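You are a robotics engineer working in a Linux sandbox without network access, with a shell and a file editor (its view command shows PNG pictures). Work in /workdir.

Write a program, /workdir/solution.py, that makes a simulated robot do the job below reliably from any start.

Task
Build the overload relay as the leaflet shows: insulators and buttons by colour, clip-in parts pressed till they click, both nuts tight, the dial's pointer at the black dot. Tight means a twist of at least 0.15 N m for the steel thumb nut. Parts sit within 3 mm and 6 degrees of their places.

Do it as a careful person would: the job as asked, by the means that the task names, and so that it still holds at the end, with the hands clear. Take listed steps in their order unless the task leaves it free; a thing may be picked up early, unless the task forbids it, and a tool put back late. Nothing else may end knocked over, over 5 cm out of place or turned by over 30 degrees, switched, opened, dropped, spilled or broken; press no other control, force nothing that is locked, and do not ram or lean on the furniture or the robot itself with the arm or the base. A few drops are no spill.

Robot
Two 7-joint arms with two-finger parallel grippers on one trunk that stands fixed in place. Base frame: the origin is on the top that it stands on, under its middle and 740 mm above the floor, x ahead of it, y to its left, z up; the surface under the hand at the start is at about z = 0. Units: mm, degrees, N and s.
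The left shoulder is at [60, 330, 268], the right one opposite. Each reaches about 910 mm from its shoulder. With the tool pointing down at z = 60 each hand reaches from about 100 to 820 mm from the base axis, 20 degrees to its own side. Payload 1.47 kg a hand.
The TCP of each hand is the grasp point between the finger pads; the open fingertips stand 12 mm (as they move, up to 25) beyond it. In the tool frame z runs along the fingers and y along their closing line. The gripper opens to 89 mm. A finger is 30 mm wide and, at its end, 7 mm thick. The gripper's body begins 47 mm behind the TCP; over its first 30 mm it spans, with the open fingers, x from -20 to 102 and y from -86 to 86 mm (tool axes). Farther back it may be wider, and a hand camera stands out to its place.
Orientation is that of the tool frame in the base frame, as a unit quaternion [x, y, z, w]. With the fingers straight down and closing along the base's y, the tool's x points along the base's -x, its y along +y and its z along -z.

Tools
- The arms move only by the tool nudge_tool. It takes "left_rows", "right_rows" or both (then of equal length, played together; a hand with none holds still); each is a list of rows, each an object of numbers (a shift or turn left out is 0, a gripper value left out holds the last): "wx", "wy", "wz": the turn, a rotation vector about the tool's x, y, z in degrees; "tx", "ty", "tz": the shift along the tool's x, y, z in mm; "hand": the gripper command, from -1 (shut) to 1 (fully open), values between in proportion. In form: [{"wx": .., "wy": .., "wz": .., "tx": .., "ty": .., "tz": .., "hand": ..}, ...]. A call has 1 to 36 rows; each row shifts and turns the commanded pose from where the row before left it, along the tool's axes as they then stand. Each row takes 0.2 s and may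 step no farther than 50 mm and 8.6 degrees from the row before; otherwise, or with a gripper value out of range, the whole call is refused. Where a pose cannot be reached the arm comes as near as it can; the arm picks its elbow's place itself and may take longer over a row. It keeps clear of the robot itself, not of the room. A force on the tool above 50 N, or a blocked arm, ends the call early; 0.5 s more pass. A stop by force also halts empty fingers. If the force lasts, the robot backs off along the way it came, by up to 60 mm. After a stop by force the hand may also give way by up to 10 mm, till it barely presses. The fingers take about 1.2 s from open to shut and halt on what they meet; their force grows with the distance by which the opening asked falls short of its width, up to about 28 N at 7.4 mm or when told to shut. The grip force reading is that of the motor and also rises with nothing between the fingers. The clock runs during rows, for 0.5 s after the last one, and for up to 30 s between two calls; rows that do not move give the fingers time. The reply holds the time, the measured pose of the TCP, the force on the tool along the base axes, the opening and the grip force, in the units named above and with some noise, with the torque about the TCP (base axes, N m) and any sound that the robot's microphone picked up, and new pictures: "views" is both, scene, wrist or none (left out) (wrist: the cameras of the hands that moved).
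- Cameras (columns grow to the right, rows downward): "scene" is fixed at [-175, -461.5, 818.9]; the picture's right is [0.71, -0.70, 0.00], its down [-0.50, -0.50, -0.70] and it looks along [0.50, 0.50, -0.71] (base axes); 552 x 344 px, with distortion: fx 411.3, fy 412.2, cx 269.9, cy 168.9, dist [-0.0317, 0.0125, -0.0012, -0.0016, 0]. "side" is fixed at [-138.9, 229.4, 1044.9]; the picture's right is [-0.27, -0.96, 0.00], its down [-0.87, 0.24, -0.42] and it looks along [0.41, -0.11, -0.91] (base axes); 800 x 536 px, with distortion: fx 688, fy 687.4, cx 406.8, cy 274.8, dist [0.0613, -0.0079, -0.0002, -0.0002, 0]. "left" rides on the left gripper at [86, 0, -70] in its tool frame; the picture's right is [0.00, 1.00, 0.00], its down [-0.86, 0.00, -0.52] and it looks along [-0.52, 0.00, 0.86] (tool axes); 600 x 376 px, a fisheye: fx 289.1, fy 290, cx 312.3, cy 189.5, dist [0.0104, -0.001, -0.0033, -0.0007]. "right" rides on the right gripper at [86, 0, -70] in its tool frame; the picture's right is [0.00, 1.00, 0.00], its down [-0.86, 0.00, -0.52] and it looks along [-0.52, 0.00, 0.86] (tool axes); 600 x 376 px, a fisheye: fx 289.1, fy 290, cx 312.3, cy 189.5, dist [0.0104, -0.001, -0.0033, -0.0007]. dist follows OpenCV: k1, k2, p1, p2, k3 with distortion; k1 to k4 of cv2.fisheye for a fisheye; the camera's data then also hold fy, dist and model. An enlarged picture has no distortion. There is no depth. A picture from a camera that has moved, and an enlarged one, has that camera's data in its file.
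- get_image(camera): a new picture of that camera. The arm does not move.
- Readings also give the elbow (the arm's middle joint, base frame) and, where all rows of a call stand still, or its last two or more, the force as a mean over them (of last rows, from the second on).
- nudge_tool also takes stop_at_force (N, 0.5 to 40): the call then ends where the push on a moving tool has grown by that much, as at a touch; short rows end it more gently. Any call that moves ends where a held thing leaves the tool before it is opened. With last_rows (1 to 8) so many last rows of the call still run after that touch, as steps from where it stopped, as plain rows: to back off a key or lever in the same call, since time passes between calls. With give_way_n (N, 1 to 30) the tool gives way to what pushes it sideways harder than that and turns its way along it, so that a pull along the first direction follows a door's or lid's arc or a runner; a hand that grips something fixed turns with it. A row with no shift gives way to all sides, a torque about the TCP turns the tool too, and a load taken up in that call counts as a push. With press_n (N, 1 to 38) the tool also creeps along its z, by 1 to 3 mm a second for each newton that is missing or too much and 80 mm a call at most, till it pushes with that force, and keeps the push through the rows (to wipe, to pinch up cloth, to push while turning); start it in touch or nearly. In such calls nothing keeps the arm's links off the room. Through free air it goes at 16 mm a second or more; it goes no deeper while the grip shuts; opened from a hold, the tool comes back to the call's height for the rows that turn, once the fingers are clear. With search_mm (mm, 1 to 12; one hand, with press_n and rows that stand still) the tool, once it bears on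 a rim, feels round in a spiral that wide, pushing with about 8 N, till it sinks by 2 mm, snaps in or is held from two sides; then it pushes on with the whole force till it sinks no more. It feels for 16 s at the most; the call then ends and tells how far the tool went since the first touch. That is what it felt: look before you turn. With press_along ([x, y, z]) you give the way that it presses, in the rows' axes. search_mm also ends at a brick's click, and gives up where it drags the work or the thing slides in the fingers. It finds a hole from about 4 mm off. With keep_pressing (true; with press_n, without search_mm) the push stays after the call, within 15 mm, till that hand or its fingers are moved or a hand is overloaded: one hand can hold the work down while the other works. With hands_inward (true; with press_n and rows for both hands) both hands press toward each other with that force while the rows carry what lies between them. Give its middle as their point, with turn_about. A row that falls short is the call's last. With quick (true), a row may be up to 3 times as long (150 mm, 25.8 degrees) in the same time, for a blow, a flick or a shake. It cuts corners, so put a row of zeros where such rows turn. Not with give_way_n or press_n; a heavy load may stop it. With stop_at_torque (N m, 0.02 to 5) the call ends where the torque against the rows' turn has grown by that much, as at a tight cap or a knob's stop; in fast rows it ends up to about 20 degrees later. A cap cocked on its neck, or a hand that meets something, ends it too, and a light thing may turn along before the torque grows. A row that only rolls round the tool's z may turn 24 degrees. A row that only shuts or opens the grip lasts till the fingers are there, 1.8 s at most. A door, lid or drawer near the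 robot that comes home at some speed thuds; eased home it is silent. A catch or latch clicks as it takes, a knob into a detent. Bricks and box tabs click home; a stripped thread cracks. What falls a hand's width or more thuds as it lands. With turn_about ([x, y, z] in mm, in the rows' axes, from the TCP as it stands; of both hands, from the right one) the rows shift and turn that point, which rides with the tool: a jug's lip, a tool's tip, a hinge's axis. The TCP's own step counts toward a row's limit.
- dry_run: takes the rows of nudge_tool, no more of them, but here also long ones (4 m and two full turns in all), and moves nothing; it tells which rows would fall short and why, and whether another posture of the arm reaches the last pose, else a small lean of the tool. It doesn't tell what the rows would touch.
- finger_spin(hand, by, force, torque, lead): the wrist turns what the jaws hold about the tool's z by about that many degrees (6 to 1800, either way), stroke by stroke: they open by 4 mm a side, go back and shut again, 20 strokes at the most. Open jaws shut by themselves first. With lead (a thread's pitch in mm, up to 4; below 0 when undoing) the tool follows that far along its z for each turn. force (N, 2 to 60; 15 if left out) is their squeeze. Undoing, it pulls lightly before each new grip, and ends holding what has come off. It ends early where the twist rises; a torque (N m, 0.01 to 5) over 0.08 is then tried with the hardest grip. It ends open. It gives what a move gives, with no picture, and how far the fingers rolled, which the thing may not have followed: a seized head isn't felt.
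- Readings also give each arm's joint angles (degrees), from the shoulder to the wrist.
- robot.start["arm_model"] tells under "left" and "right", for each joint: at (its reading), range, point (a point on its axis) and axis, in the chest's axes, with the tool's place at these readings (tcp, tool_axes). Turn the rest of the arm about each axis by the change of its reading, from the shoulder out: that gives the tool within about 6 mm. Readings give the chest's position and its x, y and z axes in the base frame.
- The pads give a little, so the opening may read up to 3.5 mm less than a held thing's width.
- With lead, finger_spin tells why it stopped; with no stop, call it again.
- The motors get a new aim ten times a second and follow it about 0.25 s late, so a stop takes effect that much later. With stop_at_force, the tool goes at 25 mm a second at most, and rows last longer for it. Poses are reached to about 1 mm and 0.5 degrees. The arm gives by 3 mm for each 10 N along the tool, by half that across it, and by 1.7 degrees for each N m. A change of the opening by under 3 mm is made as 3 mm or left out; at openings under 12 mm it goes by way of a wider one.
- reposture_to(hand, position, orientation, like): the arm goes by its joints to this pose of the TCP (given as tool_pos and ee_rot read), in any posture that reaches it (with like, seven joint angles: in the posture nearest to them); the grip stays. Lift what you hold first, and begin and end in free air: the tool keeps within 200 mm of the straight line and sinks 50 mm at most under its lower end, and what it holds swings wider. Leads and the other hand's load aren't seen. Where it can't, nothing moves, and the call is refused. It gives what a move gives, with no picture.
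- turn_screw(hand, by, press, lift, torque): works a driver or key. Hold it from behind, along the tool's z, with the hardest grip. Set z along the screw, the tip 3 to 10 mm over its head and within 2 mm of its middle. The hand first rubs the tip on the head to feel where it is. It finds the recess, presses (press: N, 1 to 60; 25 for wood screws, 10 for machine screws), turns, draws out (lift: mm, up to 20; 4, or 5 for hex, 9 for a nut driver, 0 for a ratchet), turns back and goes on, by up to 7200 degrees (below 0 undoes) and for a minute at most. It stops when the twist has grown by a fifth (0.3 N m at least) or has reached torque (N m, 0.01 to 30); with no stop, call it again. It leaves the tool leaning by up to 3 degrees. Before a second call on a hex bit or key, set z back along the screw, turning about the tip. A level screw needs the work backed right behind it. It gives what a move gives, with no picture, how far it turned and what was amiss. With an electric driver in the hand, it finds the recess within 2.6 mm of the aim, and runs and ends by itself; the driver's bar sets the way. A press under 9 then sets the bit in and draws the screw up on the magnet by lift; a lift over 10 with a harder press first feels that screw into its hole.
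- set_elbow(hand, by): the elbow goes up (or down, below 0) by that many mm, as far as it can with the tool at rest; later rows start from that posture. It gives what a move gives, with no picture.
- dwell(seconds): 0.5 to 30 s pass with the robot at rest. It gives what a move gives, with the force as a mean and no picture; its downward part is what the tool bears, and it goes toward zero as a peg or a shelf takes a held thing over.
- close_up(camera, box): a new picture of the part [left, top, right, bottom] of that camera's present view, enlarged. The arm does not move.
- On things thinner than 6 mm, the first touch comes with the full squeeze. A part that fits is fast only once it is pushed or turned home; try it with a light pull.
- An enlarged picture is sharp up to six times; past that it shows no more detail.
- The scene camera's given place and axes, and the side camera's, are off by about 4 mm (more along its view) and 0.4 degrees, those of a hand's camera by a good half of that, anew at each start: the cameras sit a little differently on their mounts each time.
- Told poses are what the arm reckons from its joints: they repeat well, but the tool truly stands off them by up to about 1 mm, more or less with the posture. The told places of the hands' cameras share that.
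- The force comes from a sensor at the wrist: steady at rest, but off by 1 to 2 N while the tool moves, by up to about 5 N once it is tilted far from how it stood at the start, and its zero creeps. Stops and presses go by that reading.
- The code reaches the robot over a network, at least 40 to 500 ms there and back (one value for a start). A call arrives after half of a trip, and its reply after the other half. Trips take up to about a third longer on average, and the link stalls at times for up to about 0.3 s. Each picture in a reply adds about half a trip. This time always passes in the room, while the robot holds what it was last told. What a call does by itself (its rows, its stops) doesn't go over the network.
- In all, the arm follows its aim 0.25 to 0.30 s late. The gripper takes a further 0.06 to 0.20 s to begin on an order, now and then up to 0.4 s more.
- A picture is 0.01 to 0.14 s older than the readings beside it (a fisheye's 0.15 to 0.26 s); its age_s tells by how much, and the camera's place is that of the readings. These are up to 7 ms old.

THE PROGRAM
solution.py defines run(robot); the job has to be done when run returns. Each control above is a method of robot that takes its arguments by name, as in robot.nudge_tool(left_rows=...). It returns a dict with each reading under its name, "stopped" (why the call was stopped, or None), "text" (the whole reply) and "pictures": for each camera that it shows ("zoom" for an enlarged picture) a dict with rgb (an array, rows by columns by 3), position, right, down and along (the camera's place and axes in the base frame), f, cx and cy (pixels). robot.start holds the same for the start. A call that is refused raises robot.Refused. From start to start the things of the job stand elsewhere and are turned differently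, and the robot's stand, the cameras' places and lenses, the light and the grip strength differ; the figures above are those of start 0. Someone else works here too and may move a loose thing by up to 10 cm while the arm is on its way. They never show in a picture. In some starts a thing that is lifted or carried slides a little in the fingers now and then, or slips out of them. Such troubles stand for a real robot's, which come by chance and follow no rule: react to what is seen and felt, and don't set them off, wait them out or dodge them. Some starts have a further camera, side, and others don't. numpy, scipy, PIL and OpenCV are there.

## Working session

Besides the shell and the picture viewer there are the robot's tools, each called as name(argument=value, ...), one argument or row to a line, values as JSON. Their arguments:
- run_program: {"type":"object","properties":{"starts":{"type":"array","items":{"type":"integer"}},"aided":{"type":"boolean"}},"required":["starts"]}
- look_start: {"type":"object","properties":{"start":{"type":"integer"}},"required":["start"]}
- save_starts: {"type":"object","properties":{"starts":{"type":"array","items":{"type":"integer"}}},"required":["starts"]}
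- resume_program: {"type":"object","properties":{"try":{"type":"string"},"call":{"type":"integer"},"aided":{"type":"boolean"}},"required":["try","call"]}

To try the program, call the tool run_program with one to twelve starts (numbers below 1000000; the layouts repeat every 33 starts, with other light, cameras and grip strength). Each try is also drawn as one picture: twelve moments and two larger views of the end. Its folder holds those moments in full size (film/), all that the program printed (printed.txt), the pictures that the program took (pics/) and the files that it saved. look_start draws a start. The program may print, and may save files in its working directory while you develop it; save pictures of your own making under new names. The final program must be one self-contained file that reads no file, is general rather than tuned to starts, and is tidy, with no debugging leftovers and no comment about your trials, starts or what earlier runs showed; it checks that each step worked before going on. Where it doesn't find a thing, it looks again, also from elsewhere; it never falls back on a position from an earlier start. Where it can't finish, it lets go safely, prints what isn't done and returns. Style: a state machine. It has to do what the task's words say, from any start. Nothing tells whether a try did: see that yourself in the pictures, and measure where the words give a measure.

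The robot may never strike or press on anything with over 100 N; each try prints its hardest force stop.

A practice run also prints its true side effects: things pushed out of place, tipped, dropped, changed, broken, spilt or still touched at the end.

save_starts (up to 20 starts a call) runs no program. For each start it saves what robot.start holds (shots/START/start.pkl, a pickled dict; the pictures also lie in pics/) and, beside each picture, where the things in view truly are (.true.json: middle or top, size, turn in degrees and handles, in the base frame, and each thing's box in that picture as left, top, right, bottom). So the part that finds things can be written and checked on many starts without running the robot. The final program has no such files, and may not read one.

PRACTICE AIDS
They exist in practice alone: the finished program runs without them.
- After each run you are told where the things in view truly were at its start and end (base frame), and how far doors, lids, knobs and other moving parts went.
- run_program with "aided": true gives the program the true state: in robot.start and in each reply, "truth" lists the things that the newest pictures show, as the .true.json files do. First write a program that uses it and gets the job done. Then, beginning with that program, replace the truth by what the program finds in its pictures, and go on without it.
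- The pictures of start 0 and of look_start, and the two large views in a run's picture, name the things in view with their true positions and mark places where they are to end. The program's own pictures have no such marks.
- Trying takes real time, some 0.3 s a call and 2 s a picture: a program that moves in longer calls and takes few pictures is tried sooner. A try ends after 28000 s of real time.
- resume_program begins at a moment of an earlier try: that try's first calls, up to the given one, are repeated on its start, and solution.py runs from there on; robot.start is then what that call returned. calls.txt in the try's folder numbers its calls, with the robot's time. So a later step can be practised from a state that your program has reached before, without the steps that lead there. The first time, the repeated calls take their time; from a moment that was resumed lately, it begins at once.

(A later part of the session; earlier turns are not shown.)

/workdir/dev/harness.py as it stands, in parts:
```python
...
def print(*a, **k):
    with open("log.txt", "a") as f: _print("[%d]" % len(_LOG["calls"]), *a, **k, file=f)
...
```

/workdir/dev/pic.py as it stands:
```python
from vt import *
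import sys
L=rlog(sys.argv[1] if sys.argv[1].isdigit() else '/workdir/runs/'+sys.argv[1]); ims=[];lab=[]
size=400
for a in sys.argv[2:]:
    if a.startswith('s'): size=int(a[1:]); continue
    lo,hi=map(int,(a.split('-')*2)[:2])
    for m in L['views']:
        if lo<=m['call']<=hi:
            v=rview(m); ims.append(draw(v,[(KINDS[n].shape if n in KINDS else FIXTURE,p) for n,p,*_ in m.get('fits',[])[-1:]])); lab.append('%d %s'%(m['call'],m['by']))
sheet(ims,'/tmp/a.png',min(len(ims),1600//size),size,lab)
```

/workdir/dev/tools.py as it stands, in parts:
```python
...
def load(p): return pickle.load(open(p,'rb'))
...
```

```bash
cd /workdir && sed -n '/CHECKPOINT 13/,$p' runs/024_start1/log.txt | cut -c1-330 | head -150
```

```text
[669] CHECKPOINT 13
[669] pick cover right 26 0.0 40 [-11.  -0.   0. 137.  -0.  44. 104.]
[678]   seen [0.84 0.97 0.95 1.   1.  ] [1.72 0.28]
[681]   seen [0.83 0.98 0.97 1.   1.  ] [0.2  0.07]
[683]   gap 26.0 26
[686]   in hand 0.77 [-0.19  0.33  0.07] [-0.1 -0.  -0. ]
[694]   fixture left 0.88 [-0.83  0.76 -1.48] [-0.14  0.21 -0.12]
[695]   fixture right 0.93 [-0.26 -0.27 -0.19] [0.05 0.01 0.  ]
[697]   aim 1 [0.87] [ 0.16  0.33 -0.16] [-0.1  0.1 -0.1]
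[697]   aim 2 [0.88, 0.83] [ 0.18  0.18 -0.45] [ 0.3  0.  -0. ]
[698]     corrected [ 0.5  0.3 17.1] [-0.1 -0.1  0. ] [-0.  0. -1.] gap 26.0  
[699]     touch [0.3 0.6 0.7] [-0.  -0.1  0. ] [-1.  0.  0.] gap 26.0 stopped in row 8 (right hand): the force on the tool changed by as muc 
[700]     press 5 [-0.2  0.4  0.6] [ 0.1 -0.1  0. ] [-0. -0.  4.] gap 26.0  
[701]     press 10 [-0.7  1.1  0.5] [ 0.1 -0.1 -0.1] [-2. -1. 10.] gap 26.0  
[702]     open [-0.7  1.   0.5] [ 0.1 -0.1 -0.1] [-0.  0. -0.] gap 36.5  
[706]   fixture left 0.91 [-0.84  0.9  -1.29] [-0.03  0.16 -0.12]
[707]   fixture right 0.93 [-0.03  0.05 -0.29] [ 0.03 -0.01  0.01]
[709]   seated 0.84 [-0.67  0.77  0.18] [ 0.  -0.  -0.2]
[709] CHECKPOINT 14
[709] pick thumb nut right 21.3 4.0 35.3 [ -76.  -13.    3.  157. -158.  -37. -106.]
[717]   seen [0.88 0.94 1.   1.   1.  ] [1.03 0.57]
[720]   seen [0.86 0.93 1.   1.   1.  ] [0.82 0.45]
[722]   gap 20.7 21.3
[725]   in hand 0.86 [ 0.74 -0.28  0.14] [ 0.1  1.  -0. ]
[727] REFUSED reposture_to it found no way there; nothing moved [-44. -45.   0. 138. -45.  53. -19.]
[727] REFUSED reposture_to it found no way there; nothing moved [-48. -43.   0. 139. -60.  38. -28.]
[727] REFUSED reposture_to it found no way there; nothing moved [-51. -41.   1. 140. -75.  24. -37.]
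[733]   in hand 0.98 [0.15 0.09 0.23] [-0.1  0.   0. ]
[735]   set down [ 343. -512.   -4.] -1.6714774499427278
[737] pick thumb nut right 21.3 0.0 35.3 [ -33.  -11.   -0.  153.    0.   39. -123.]
[741]   seen [0.92 0.92 1.   1.   1.  ] [1.02 4.41]
[744]   seen [0.88 0.94 1.   1.   1.  ] [0.43 2.03]
[746]   gap 22.0 21.3
[749]   in hand 0.92 [-0.7   0.17  1.04] [-0.1  0.6 -0. ]
[757]   fixture left 0.88 [-0.45  0.68 -1.08] [ 0.02  0.04 -0.1 ]
[758]   fixture right 0.92 [-0.45 -0.29  0.33] [-0.11  0.05 -0.  ]
[760]   aim 1 [0.93] [-0.23 -0.04 -0.04] [ 0.  -0.1 -0. ]
[760]   aim 2 [0.0, 0.93] [-0.23 -0.04 -0.04] [ 0.  -0.1 -0. ]
[761]     corrected [-0.3  0.2 12.8] [-0.4 -0.1  0.2] [-1.  0. -1.] gap 22.0  
[762]     touch [0.1 0.1 6.2] [-0.3 -0.2  0.2] [-0.  0.  0.] gap 22.0 stopped in row 4 (right hand): the force on the tool changed by as muc 
[763]     spin [ 0.8 -0.   2.3] [ -0.1  -0.8 159.5] [-0.  0. -0.] gap 32.9  
[763] ['time_s: 1137.5', 'fingers rolled: 1100.0', 'strokes: 7']
[764]     spin [ 3.9 -0.5  2. ] [   0.1    0.9 -172.4] [-0.  0. -0.] gap 52.8 the force on the tool passed its limit at 50 N (the readings are from  
[764] ['time_s: 1173.1', 'stops so far: 1, the hardest at 50 N', 'stopped: the force on the tool passed its limit at 50 N (the readings are from after the stop); the commanded pose is now the measured one', 'fingers rolled: 350.0', 'strokes: 3']
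[765]     open [ 3.8 -0.4  1.6] [   0.1    0.9 -172.6] [-0.  0. -0.] gap 30.8  
[768]   fixture left 0.88 [-0.51  0.67 -1.06] [-0.02  0.05 -0.09]
[769]   fixture right 0.92 [-0.16 -0.17  0.04] [-0.05 -0.03  0.03]
[771]   seated 0.83 [-0.62 -0.18  2.51] [ 0.2 -0.  -0.3]
[771] CHECKPOINT 15
[771] pick thumb nut right 21.3 0.0 35.3 [  -5.  -18.    0.  160.    0.   37. -124.]
[779]   seen [0.91 0.95 1.   1.   1.  ] [1.16 2.82]
[782]   seen [0.91 0.95 1.   1.   1.  ] [0.36 2.18]
[784]   gap 22.0 21.3
[787]   in hand 0.67 [-0.4  -0.73  0.35] [ 0.2  1.1 -0. ]
[793]   fixture left 0.95 [-0.99  1.07 -0.47] [ 0.1   0.09 -0.04]
[794]   fixture right 0.97 [-0.44 -0.26  0.1 ] [-0.02  0.15 -0.02]
[796]   aim 1 [0.92] [-0.71 -0.05  0.85] [ 0.1 -1.2 -0. ]
[796]   aim 2 [0.0, 0.92] [-0.71 -0.05  0.85] [ 0.1 -1.2 -0. ]
[797]     corrected [-0.1 -0.  12.4] [ 0.1 -0.2  0. ] [-0.  0. -0.] gap 22.0  
[798]     touch [-0.3  0.4  8.3] [ 0.1 -0.2  0.2] [-0. -0. -0.] gap 21.7 stopped in row 4 (right hand): the force on the tool changed by as muc 
[799]     spin [-1.5  0.7  5. ] [   0.5    1.7 -159.7] [-1.  0. -0.] gap 33.6  
[799] ['time_s: 1278.7', 'stops so far: 1, the hardest at 50 N', 'fingers rolled: 1060.0', 'strokes: 7']
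[800]     spin [-1.3  0.7  2.4] [   1.1    1.4 -160. ] [-1.  0.  0.] gap 33.2  
[800] ['time_s: 1338.4', 'stops so far: 1, the hardest at 50 N', 'fingers rolled: 900.0', 'strokes: 6']
[801]     spin [-1.4 -0.1  2.1] [   0.4    0.7 -132.7] [-1.  0. -0.] gap 32.5 the twist at the wrist rose to the torque asked for 
[801] ['time_s: 1383.1', 'stops so far: 1, the hardest at 50 N', 'fingers rolled: 361.0', 'strokes: 5', 'stopped: the twist at the wrist rose to the torque asked for']
[802]     open [-1.4 -0.1  2.1] [   0.4    0.7 -132.7] [-1. -0. -0.] gap 32.5  
[805]   fixture left 0.96 [-1.06  0.99 -0.53] [ 0.05  0.13 -0.06]
[806]   fixture right 0.9 [-0.5  -0.2  -0.21] [-0.09 -0.03  0.01]
[808]   seated 0.8 [ 0.14 -0.49  0.38] [-0.4  0.3 -0.3]
[808] CHECKPOINT 16
[808] pick red button right 14.9 0.0 28.9 [ 37.  11.   0. 128.  -0.  41. -38.]
[814]   seen [0.89 0.96 1.   1.   1.  ] [1.61 0.21]
[817]   seen [0.88 0.94 1.   1.   1.  ] [0.34 0.37]
[819]   gap 14.8 14.9
[822]   in hand 0.9 [ 0.09 -0.44  0.86] [-0.1 -0.4 -0. ]
[829]   fixture left 0.88 [-0.62  0.87 -1.23] [ 0.11 -0.08 -0.2 ]
[830]   fixture right 0.91 [-0.4  -0.43  0.34] [-0.14  0.04  0.02]
[832]   aim 1 [0.94] [-0.31  0.08  0.46] [0.  0.2 0. ]
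[832]   aim 2 [0.0, 0.94] [-0.31  0.08  0.46] [0.  0.2 0. ]
[833]     corrected [ 0.3 -0.6 10.8] [-0.3 -0.2  0.1] [-1.  0.  0.] gap 14.8  
[834]     touch [ 0.4 -0.1 -0.2] [-0.3 -0.2  0.1] [-1. -0.  1.] gap 14.8 stopped in row 5 (right hand): the force on the tool changed by as muc 
[835]     press 5 [ 0.2  0.  -0.3] [-0.2  0.1  0. ] [-1. -2.  4.] gap 14.8  
[836]     press 10 [ 0.4  0.1 -0.4] [ 0.  -0.2 -0.1] [-1. -2. 10.] gap 14.8  
[837]     press 17 [-0.4 -0.3 -1.5] [ 0.3 -0.4 -0.1] [-2. -1. 16.] gap 14.8  snap
[838]     open [-0.7 -0.7 -1.5] [ 0.3 -0.3 -0. ] [-1. -0.  0.] gap 24.9  
[842]   fixture left 0.9 [-0.69  0.58 -0.91] [ 0.    0.05 -0.14]
[843]   fixture right 0.94 [-0.24 -0.38  0.14] [-0.09  0.    0.03]
[845]   seated 0.87 [-0.32 -0.34 -0.58] [-0.1  0.7  0.2]
[845] CHECKPOINT 17
[845] pick blue button left 14.9 0.0 28.9 [ 79.  29.   0. 101.  -0.  50. 139.]
[854]   seen [0.9  0.97 1.   1.   1.  ] [1.91 0.35]
[857]   seen [0.86 0.95 1.   1.   1.  ] [0.31 0.59]
[859]   gap 14.8 14.9
[862]   in hand 0.81 [-1.35 -0.58  1.89] [0.1 0.1 0. ]
[871]   fixture left 0.97 [-0.83  1.27 -0.58] [-0.   -0.02 -0.03]
[872]   fixture right 0.96 [-0.6   0.11 -0.23] [-0.08  0.12 -0.02]
[874]   aim 1 [0.86] [-0.23  0.1   0.16] [-0.2 -0.1 -0. ]
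[874]   aim 2 [0.86, 0.0] [-0.23  0.1   0.16] [-0.2 -0.1 -0. ]
[875]     corrected [ 0.6  0.7 11.6] [ 0.3 -0.1 -0.1] [-0. -1. -0.] gap 14.8  
[876]     touch [-0.6 -0.5 -0.5] [-0.3  0.3  0. ] [-1. -2.  0.] gap 14.8 stopped in row 6 (left hand): the force on the tool changed by as much 
[877]     press 5 [-0.6 -0.9 -0.6] [-0.5  0.3 -0.1] [-2. -1.  5.] gap 14.8  
[878]     press 10 [-0.6 -1.  -0.7] [-0.5  0.1  0. ] [-2. -0. 10.] gap 14.8  
[879]     press 17 [-0.8 -1.2 -0.8] [-0.9  0.  -0.1] [-2.  0. 18.] gap 14.8  
[880]     press 24 [-0.7 -1.4 -4.9] [-1.2  0.1 -0.1] [-2. -0. 22.] gap 14.4  snap
[881]     open [-0.1 -1.2 -4.4] [-1.2  0.1  0. ] [ 2. -1.  0.] gap 24.3  
[885]   fixture left 0.97 [-0.82  1.12 -0.45] [ 0.01 -0.02 -0.05]
[886]   fixture right 0.95 [-0.59  0.11 -0.23] [-0.08  0.12 -0.02]
[888]   seated 0.92 [-0.17  0.93 -0.38] [ 0.5  0.  -0.3]
[888] CHECKPOINT 18
[888] pick dial right 22.9 0.0 36.9 [-29. -28.  -0. 168.  -0.  40.  29.]
[894]   seen [0.89 1.   1.   1.   1.  ] [1.8  0.66]
[897]   seen [0.91 1.   1.   1.   1.  ] [0.65 0.39]
[899]   gap 22.4 22.9
[902]   in hand 0.91 [ 0.9   0.33 -1.34] [0.1 0.6 0. ]
[910]   fixture left 0.82 [-0.48  0.8  -0.86] [-0.11 -0.18 -0.31]
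[911]   fixture right 0.97 [-0.73 -0.28  0.26] [-0.06 -0.    0.04]
[913]   aim 1 [0.93] [ 0.21  0.17 -0.22] [-0.1  0.4  0.1]
[913]   aim 2 [0.0, 0.93] [ 0.21  0.17 -0.22] [-0.1  0.4  0.1]
[914]     corrected [-0.8  0.3 11.5] [ 0.   0.2 -0.2] [-0. -0.  0.] gap 22.4  
[915]     touch [ 0.3 -0.   8.9] [-0.1  0.2 -0.3] [-1. -0. -0.] gap 22.4 stopped in row 4 (right hand): the force on the tool changed by as muc 
[916]     press 5 [-0.8 -0.   2.6] [-0.1  0.4 -0.2] [-3.  0.  5.] gap 22.4  
[917]     press 10 [-1.1  0.1  2.5] [0.5 0.2 0.3] [-1. -1. 10.] gap 22.4  
[918]     press 17 [-1.1  0.1  2.3] [0.6 0.5 0.3] [-2. -0. 17.] gap 22.4  
[919]     press 24 [-0.8  0.1  0.5] [0.9 0.5 0.3] [-2. -1. 22.] gap 22.4  snap
[920]     open [-0.7 -0.4  0.5] [0.8 0.6 0.3] [-1. -0.  0.] gap 33.2  
[924]   fixture left 0.84 [-0.1   1.   -0.83] [0.1  0.43 0.09]
[925]   fixture right 0.94 [-0.61 -0.54  0.31] [ 0.   -0.01  0.04]
[927]   seated 0.76 [ 0.23 -0.46  0.43] [0.3 0.5 1. ]
[927] real 998 s, cpu 17 s, calls 927, pictures 92
```

View /workdir/runs/024_start1/film.png

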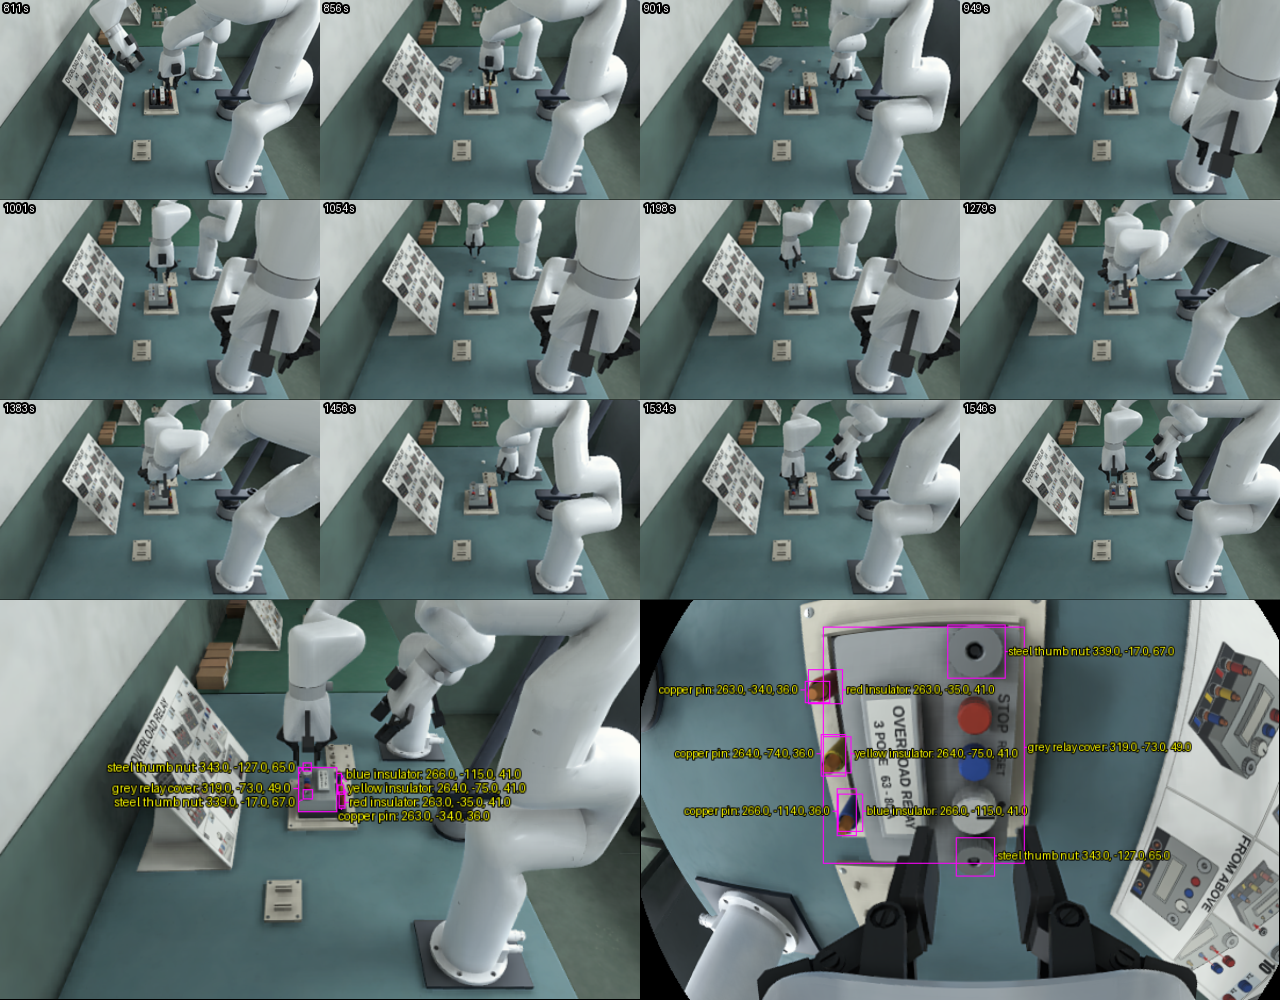

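```bash
cd /workdir
grep -E "CHECK|in hand|aim|offered|gap [0-9.]+ [0-9.]+$|touch|seated|snap" runs/015_start1/log.txt | cut -c1-95 | head -90
```

```text
[135] CHECKPOINT 2
[146]   gap 23.9 24
[149]   in hand 0.96 [-0.23  0.38  0.58] [-0.1 -0.2 -0.2]
[159]   offered 0.94 [ 0.75 -0.83  2.97] [ 0.8 -0.1 -0.3]
[162]   offered 0.94 [-0.16  0.11 -0.25] [-1.7  0.1  0.5]
[164]   gap 6.1 6.7
[168]   in hand 0.88 [-0.13 -0.05  0.08] [ 1.9 -0.8  0. ]
[184]   aim 1 [0.94] [0.2  0.1  0.08] [0.5 0.5 0.6]
[184]   aim 2 [0.74, 0.94] [-0.03  0.07  0.62] [0.5 0.8 0.9]
[186]     touch [ 0.5 -0.2  2.3] [ 0.  -0.2 -0.3] [-0. -0.  2.] gap 6.1 stopped in row 4 (right
[188]     press 17 [-1.  -0.   0.6] [-0.1 -0.3 -0.6] [-5. -8. 17.] gap 6.5  snap
[195]   seated 0.82 [-0.73 -0.04 -0.01] [-0.1  1.   1. ]
[195] CHECKPOINT 3
[206]   gap 23.9 24
[209]   in hand 0.98 [-0.13 -0.35 -0.1 ] [ 0.6  0.1 -0.5]
[219]   offered 0.92 [-0.42 -1.72  1.06] [-1.  -0.1 -0.4]
[222]   offered 0.89 [-0.13 -0.47  0.3 ] [-0.1  0.1 -0.1]
[224]   gap 6.1 6.7
[228]   in hand 0.93 [-0.41  0.41  0.78] [-0.2 -0.2 -0. ]
[244]   aim 1 [0.9] [ 0.93  0.02 -0.37] [0.2 0.3 0.4]
[244]   aim 2 [0.86, 0.98] [ 0.7   0.2  -0.16] [-0.   0.1  0.2]
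[246]     touch [-0.  -0.3  1.4] [-0.3  0.1  0.3] [-0. -0.  1.] gap 6.1 stopped in row 4 (left 
[248]     press 17 [-0.7 -0.2 -0. ] [-0.3  0.2  0.2] [-3.  6. 16.] gap 6.1  snap
[255]   seated 0.96 [0.06 0.1  0.12] [ 0.4 -0.1  0.1]
[255] CHECKPOINT 4
[266]   gap 23.9 24
[269]   in hand 1.0 [ 0.35  0.41 -0.34] [ 0.8 -0.2  0.1]
[279]   offered 0.84 [ 0.03 -2.04  0.9 ] [-2.5 -0.2 -0.4]
[282]   offered 0.85 [-0.84  0.64 -0.81] [1.8 0.3 0.9]
[284]   gap 6.1 6.7
[288]   in hand 0.91 [ 0.21  0.46 -0.05] [ 0.1 -0.3  0.3]
[303]   aim 1 [0.96] [ 0.36 -0.19 -0.74] [-0.  -0.5  0. ]
[303]   aim 2 [1.0, 1.0] [ 0.04 -0.15 -0.47] [-0.1 -0.5  0.1]
[305]     touch [ 0.6 -0.1  1.7] [-0.1  0.   0.1] [-0. -0.  0.] gap 6.1 stopped in row 4 (left 
[308]     press 24 [1.1 0.  0.3] [-0.1  0.   0.1] [-7. 10. 24.] gap 6.1  snap
[315]   seated 0.97 [-0.07  0.02  0.27] [-0.   0.3  0.2]
[315] CHECKPOINT 5
[326]   gap 19.9 20
[329]   in hand 0.96 [-0.24 -0.87  1.19] [ 0.3 -0.1 -0. ]
[339]   aim 1 [0.98] [ 0.54  0.31 -0.3 ] [ 0.2  0.  -0. ]
[339]   aim 2 [0.8, 0.94] [ 0.61  0.33 -0.34] [-0.2 -0.1 -0. ]
[341]     touch [ 0.8 -0.3  0.2] [-0.2 -0.1  0.4] [-1. -1.  3.] gap 19.9  
[351]   seated 1.0 [ 0.82 -0.65  0.24] [-0.4 -0.1  0. ]
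[351] CHECKPOINT 6
[363]   gap 72.0 72
[366]   in hand 0.96 [ 0.7  -0.23  0.31] [-0. -0.  0.]
[377]   offered 0.92 [-0.05 -0.87  1.85] [-0.   0.   0.3]
[380]   offered 0.88 [-0.06  0.38  0.39] [ 0.1 -0.2  0. ]
[382]   gap 23.9 24
[386]   in hand 0.85 [-0.12 -0.09  0.38] [ 0.   0.3 -0.2]
[403]   aim 1 [0.97] [ 0.01  0.13 -0.22] [-0.1 -0.1  0.1]
[403]   aim 2 [0.91, 0.91] [-0.1  0.3 -0. ] [-0.3  0.1 -0. ]
[405]     touch [-0.3  0.7  1.7] [-0.2  0.  -0.2] [-0.  0.  0.] gap 23.9 stopped in row 5 (righ
[406]     press 10 [-0.4  0.6  0.2] [ 0.1  0.2 -0.2] [-3. -2.  9.] gap 23.9  snap
[413]   seated 0.92 [-0.1   0.02  0.52] [ 0. -0. -0.]
[413] CHECKPOINT 7
[424]   gap 7.6 8
[427]   in hand 0.72 [-0.13  0.3   0.14] [-0.1  0.6  0. ]
[438]   aim 1 [0.7] [-0.28  0.36  0.57] [-0.1  0.6  0. ]
[438]   aim 2 [0.46, 0.49] [0.26 1.19 1.2 ] [-0.4  2.5  0. ]
[440]     touch [-0.4  0.4  0.1] [ 0.  -0.2 -0.1] [-0. -0.  0.] gap 7.6  
[441]     press 10 [-0.2 -0.1 -1.4] [ 0.  -0.2 -0.1] [-3.  4. 10.] gap 7.6  snap
[448]   seated 0.79 [-0.08 -0.2   0.19] [-0.3  0.3 -0.1]
[448] CHECKPOINT 8
[461]   gap 7.6 8
[464]   in hand 0.72 [-0.43  0.23  0.21] [ 0.2  0.5 -0. ]
[475]   aim 1 [0.61] [ 0.01 -0.35  0.75] [-0.3  0.7  0. ]
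[475]   aim 2 [0.31, 0.77] [0.26 0.48 1.31] [ 0.2  1.6 -0. ]
[477]     touch [ 0.1  0.3 -0.1] [ 0.3 -0.2 -0.3] [-1. -1.  0.] gap 7.6 stopped in row 6 (left 
[480]     press 24 [-0.9  0.9 -4.4] [ 0.2  0.2 -0.4] [-8.  7. 23.] gap 7.6  snap
[487]   seated 0.81 [-0.17 -0.23  0.23] [-0.3  0.3  0. ]
[487] CHECKPOINT 9
[500]   gap 8.0 8
[503]   in hand 0.7 [-0.    0.46  0.76] [-0.1 -0.  -0. ]
[511]   aim 1 [0.72] [-0.69 -0.2   0.47] [ 0.2  0.7 -0. ]
[511]   aim 2 [0.62, 0.85] [-0.93  0.67  1.24] [-0.4  1.5  0. ]
[513]     touch [ 0.1 -0.7 -0.3] [-0.2 -0.3  0. ] [-0. -1.  1.] gap 8.0  
[515]     press 17 [ 0.  -1.5 -1.5] [-0.2 -0.3 -0.1] [-4.  5. 16.] gap 8.0  snap
[522]   seated 0.87 [-0.07  0.08  0.13] [0.1 0.1 0.1]
[522] CHECKPOINT 10
[536]   gap 0.0 12.8
```

```bash
cd /workdir/dev && python pic.py 015_start1 s530 437-438 474-475 510-511 && python - <<'E'
import json,glob
for f in glob.glob('/workdir/shots/1/pics/*scene*.true.json'):
    d=json.load(open(f)); d=d if isinstance(d,list) else d.get('things',d)
    seen=set()
    for t in d:
        if t['name'] not in seen: seen.add(t['name']); print({k:v for k,v in t.items() if k!='box'})
E
```

```text
{'name': 'red insulator', 'centre': [120.0, -226.0, 5.0], 'size': [13.0, 12.0, 24.0], 'yaw': 72.0, 'tilt': 0, 'foot_top_z': [-7.0, 17.0]}
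{'name': 'yellow insulator', 'centre': [194.0, -323.0, 5.0], 'size': [13.0, 12.0, 24.0], 'yaw': -121.0, 'tilt': 0, 'foot_top_z': [-7.0, 17.0]}
{'name': 'blue insulator', 'centre': [121.0, -154.0, 5.0], 'size': [13.0, 12.0, 24.0], 'yaw': -161.0, 'tilt': 0, 'foot_top_z': [-7.0, 17.0]}
{'name': 'red phase barrier', 'centre': [379.0, 242.0, 18.0], 'size': [3.0, 40.0, 34.0], 'yaw': -88.0, 'tilt': 0, 'foot_top_z': [1.0, 35.0]}
{'name': 'white trip bar', 'centre': [435.0, 89.0, -3.0], 'size': [104.0, 20.0, 8.0], 'yaw': -56.0, 'tilt': 0, 'foot_top_z': [-7.0, 1.0]}
{'name': 'grey relay cover', 'centre': [485.0, -419.0, 13.0], 'size': [132.0, 84.0, 39.0], 'yaw': -115.0, 'tilt': 0, 'foot_top_z': [-7.0, 32.0]}
{'name': 'bimetal heater', 'centre': [166.0, 66.0, 2.0], 'size': [24.0, 20.0, 44.0], 'yaw': 113.0, 'tilt': 95, 'foot_top_z': [-9.0, 14.0]}
{'name': 'copper pin', 'centre': [275.0, -225.0, 28.0], 'size': [13.0, 13.0, 54.0], 'yaw': -88.0, 'tilt': 0, 'foot_top_z': [1.0, 55.0]}
{'name': 'grey contact block', 'centre': [501.0, 297.0, 5.0], 'size': [76.0, 24.0, 59.0], 'yaw': 28.0, 'tilt': 90, 'foot_top_z': [-7.0, 17.0]}
{'name': 'steel thumb nut', 'centre': [191.0, -475.0, 0.0], 'size': [22.0, 21.0, 12.0], 'yaw': -131.0, 'tilt': 0, 'foot_top_z': [-7.0, 6.0]}
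```

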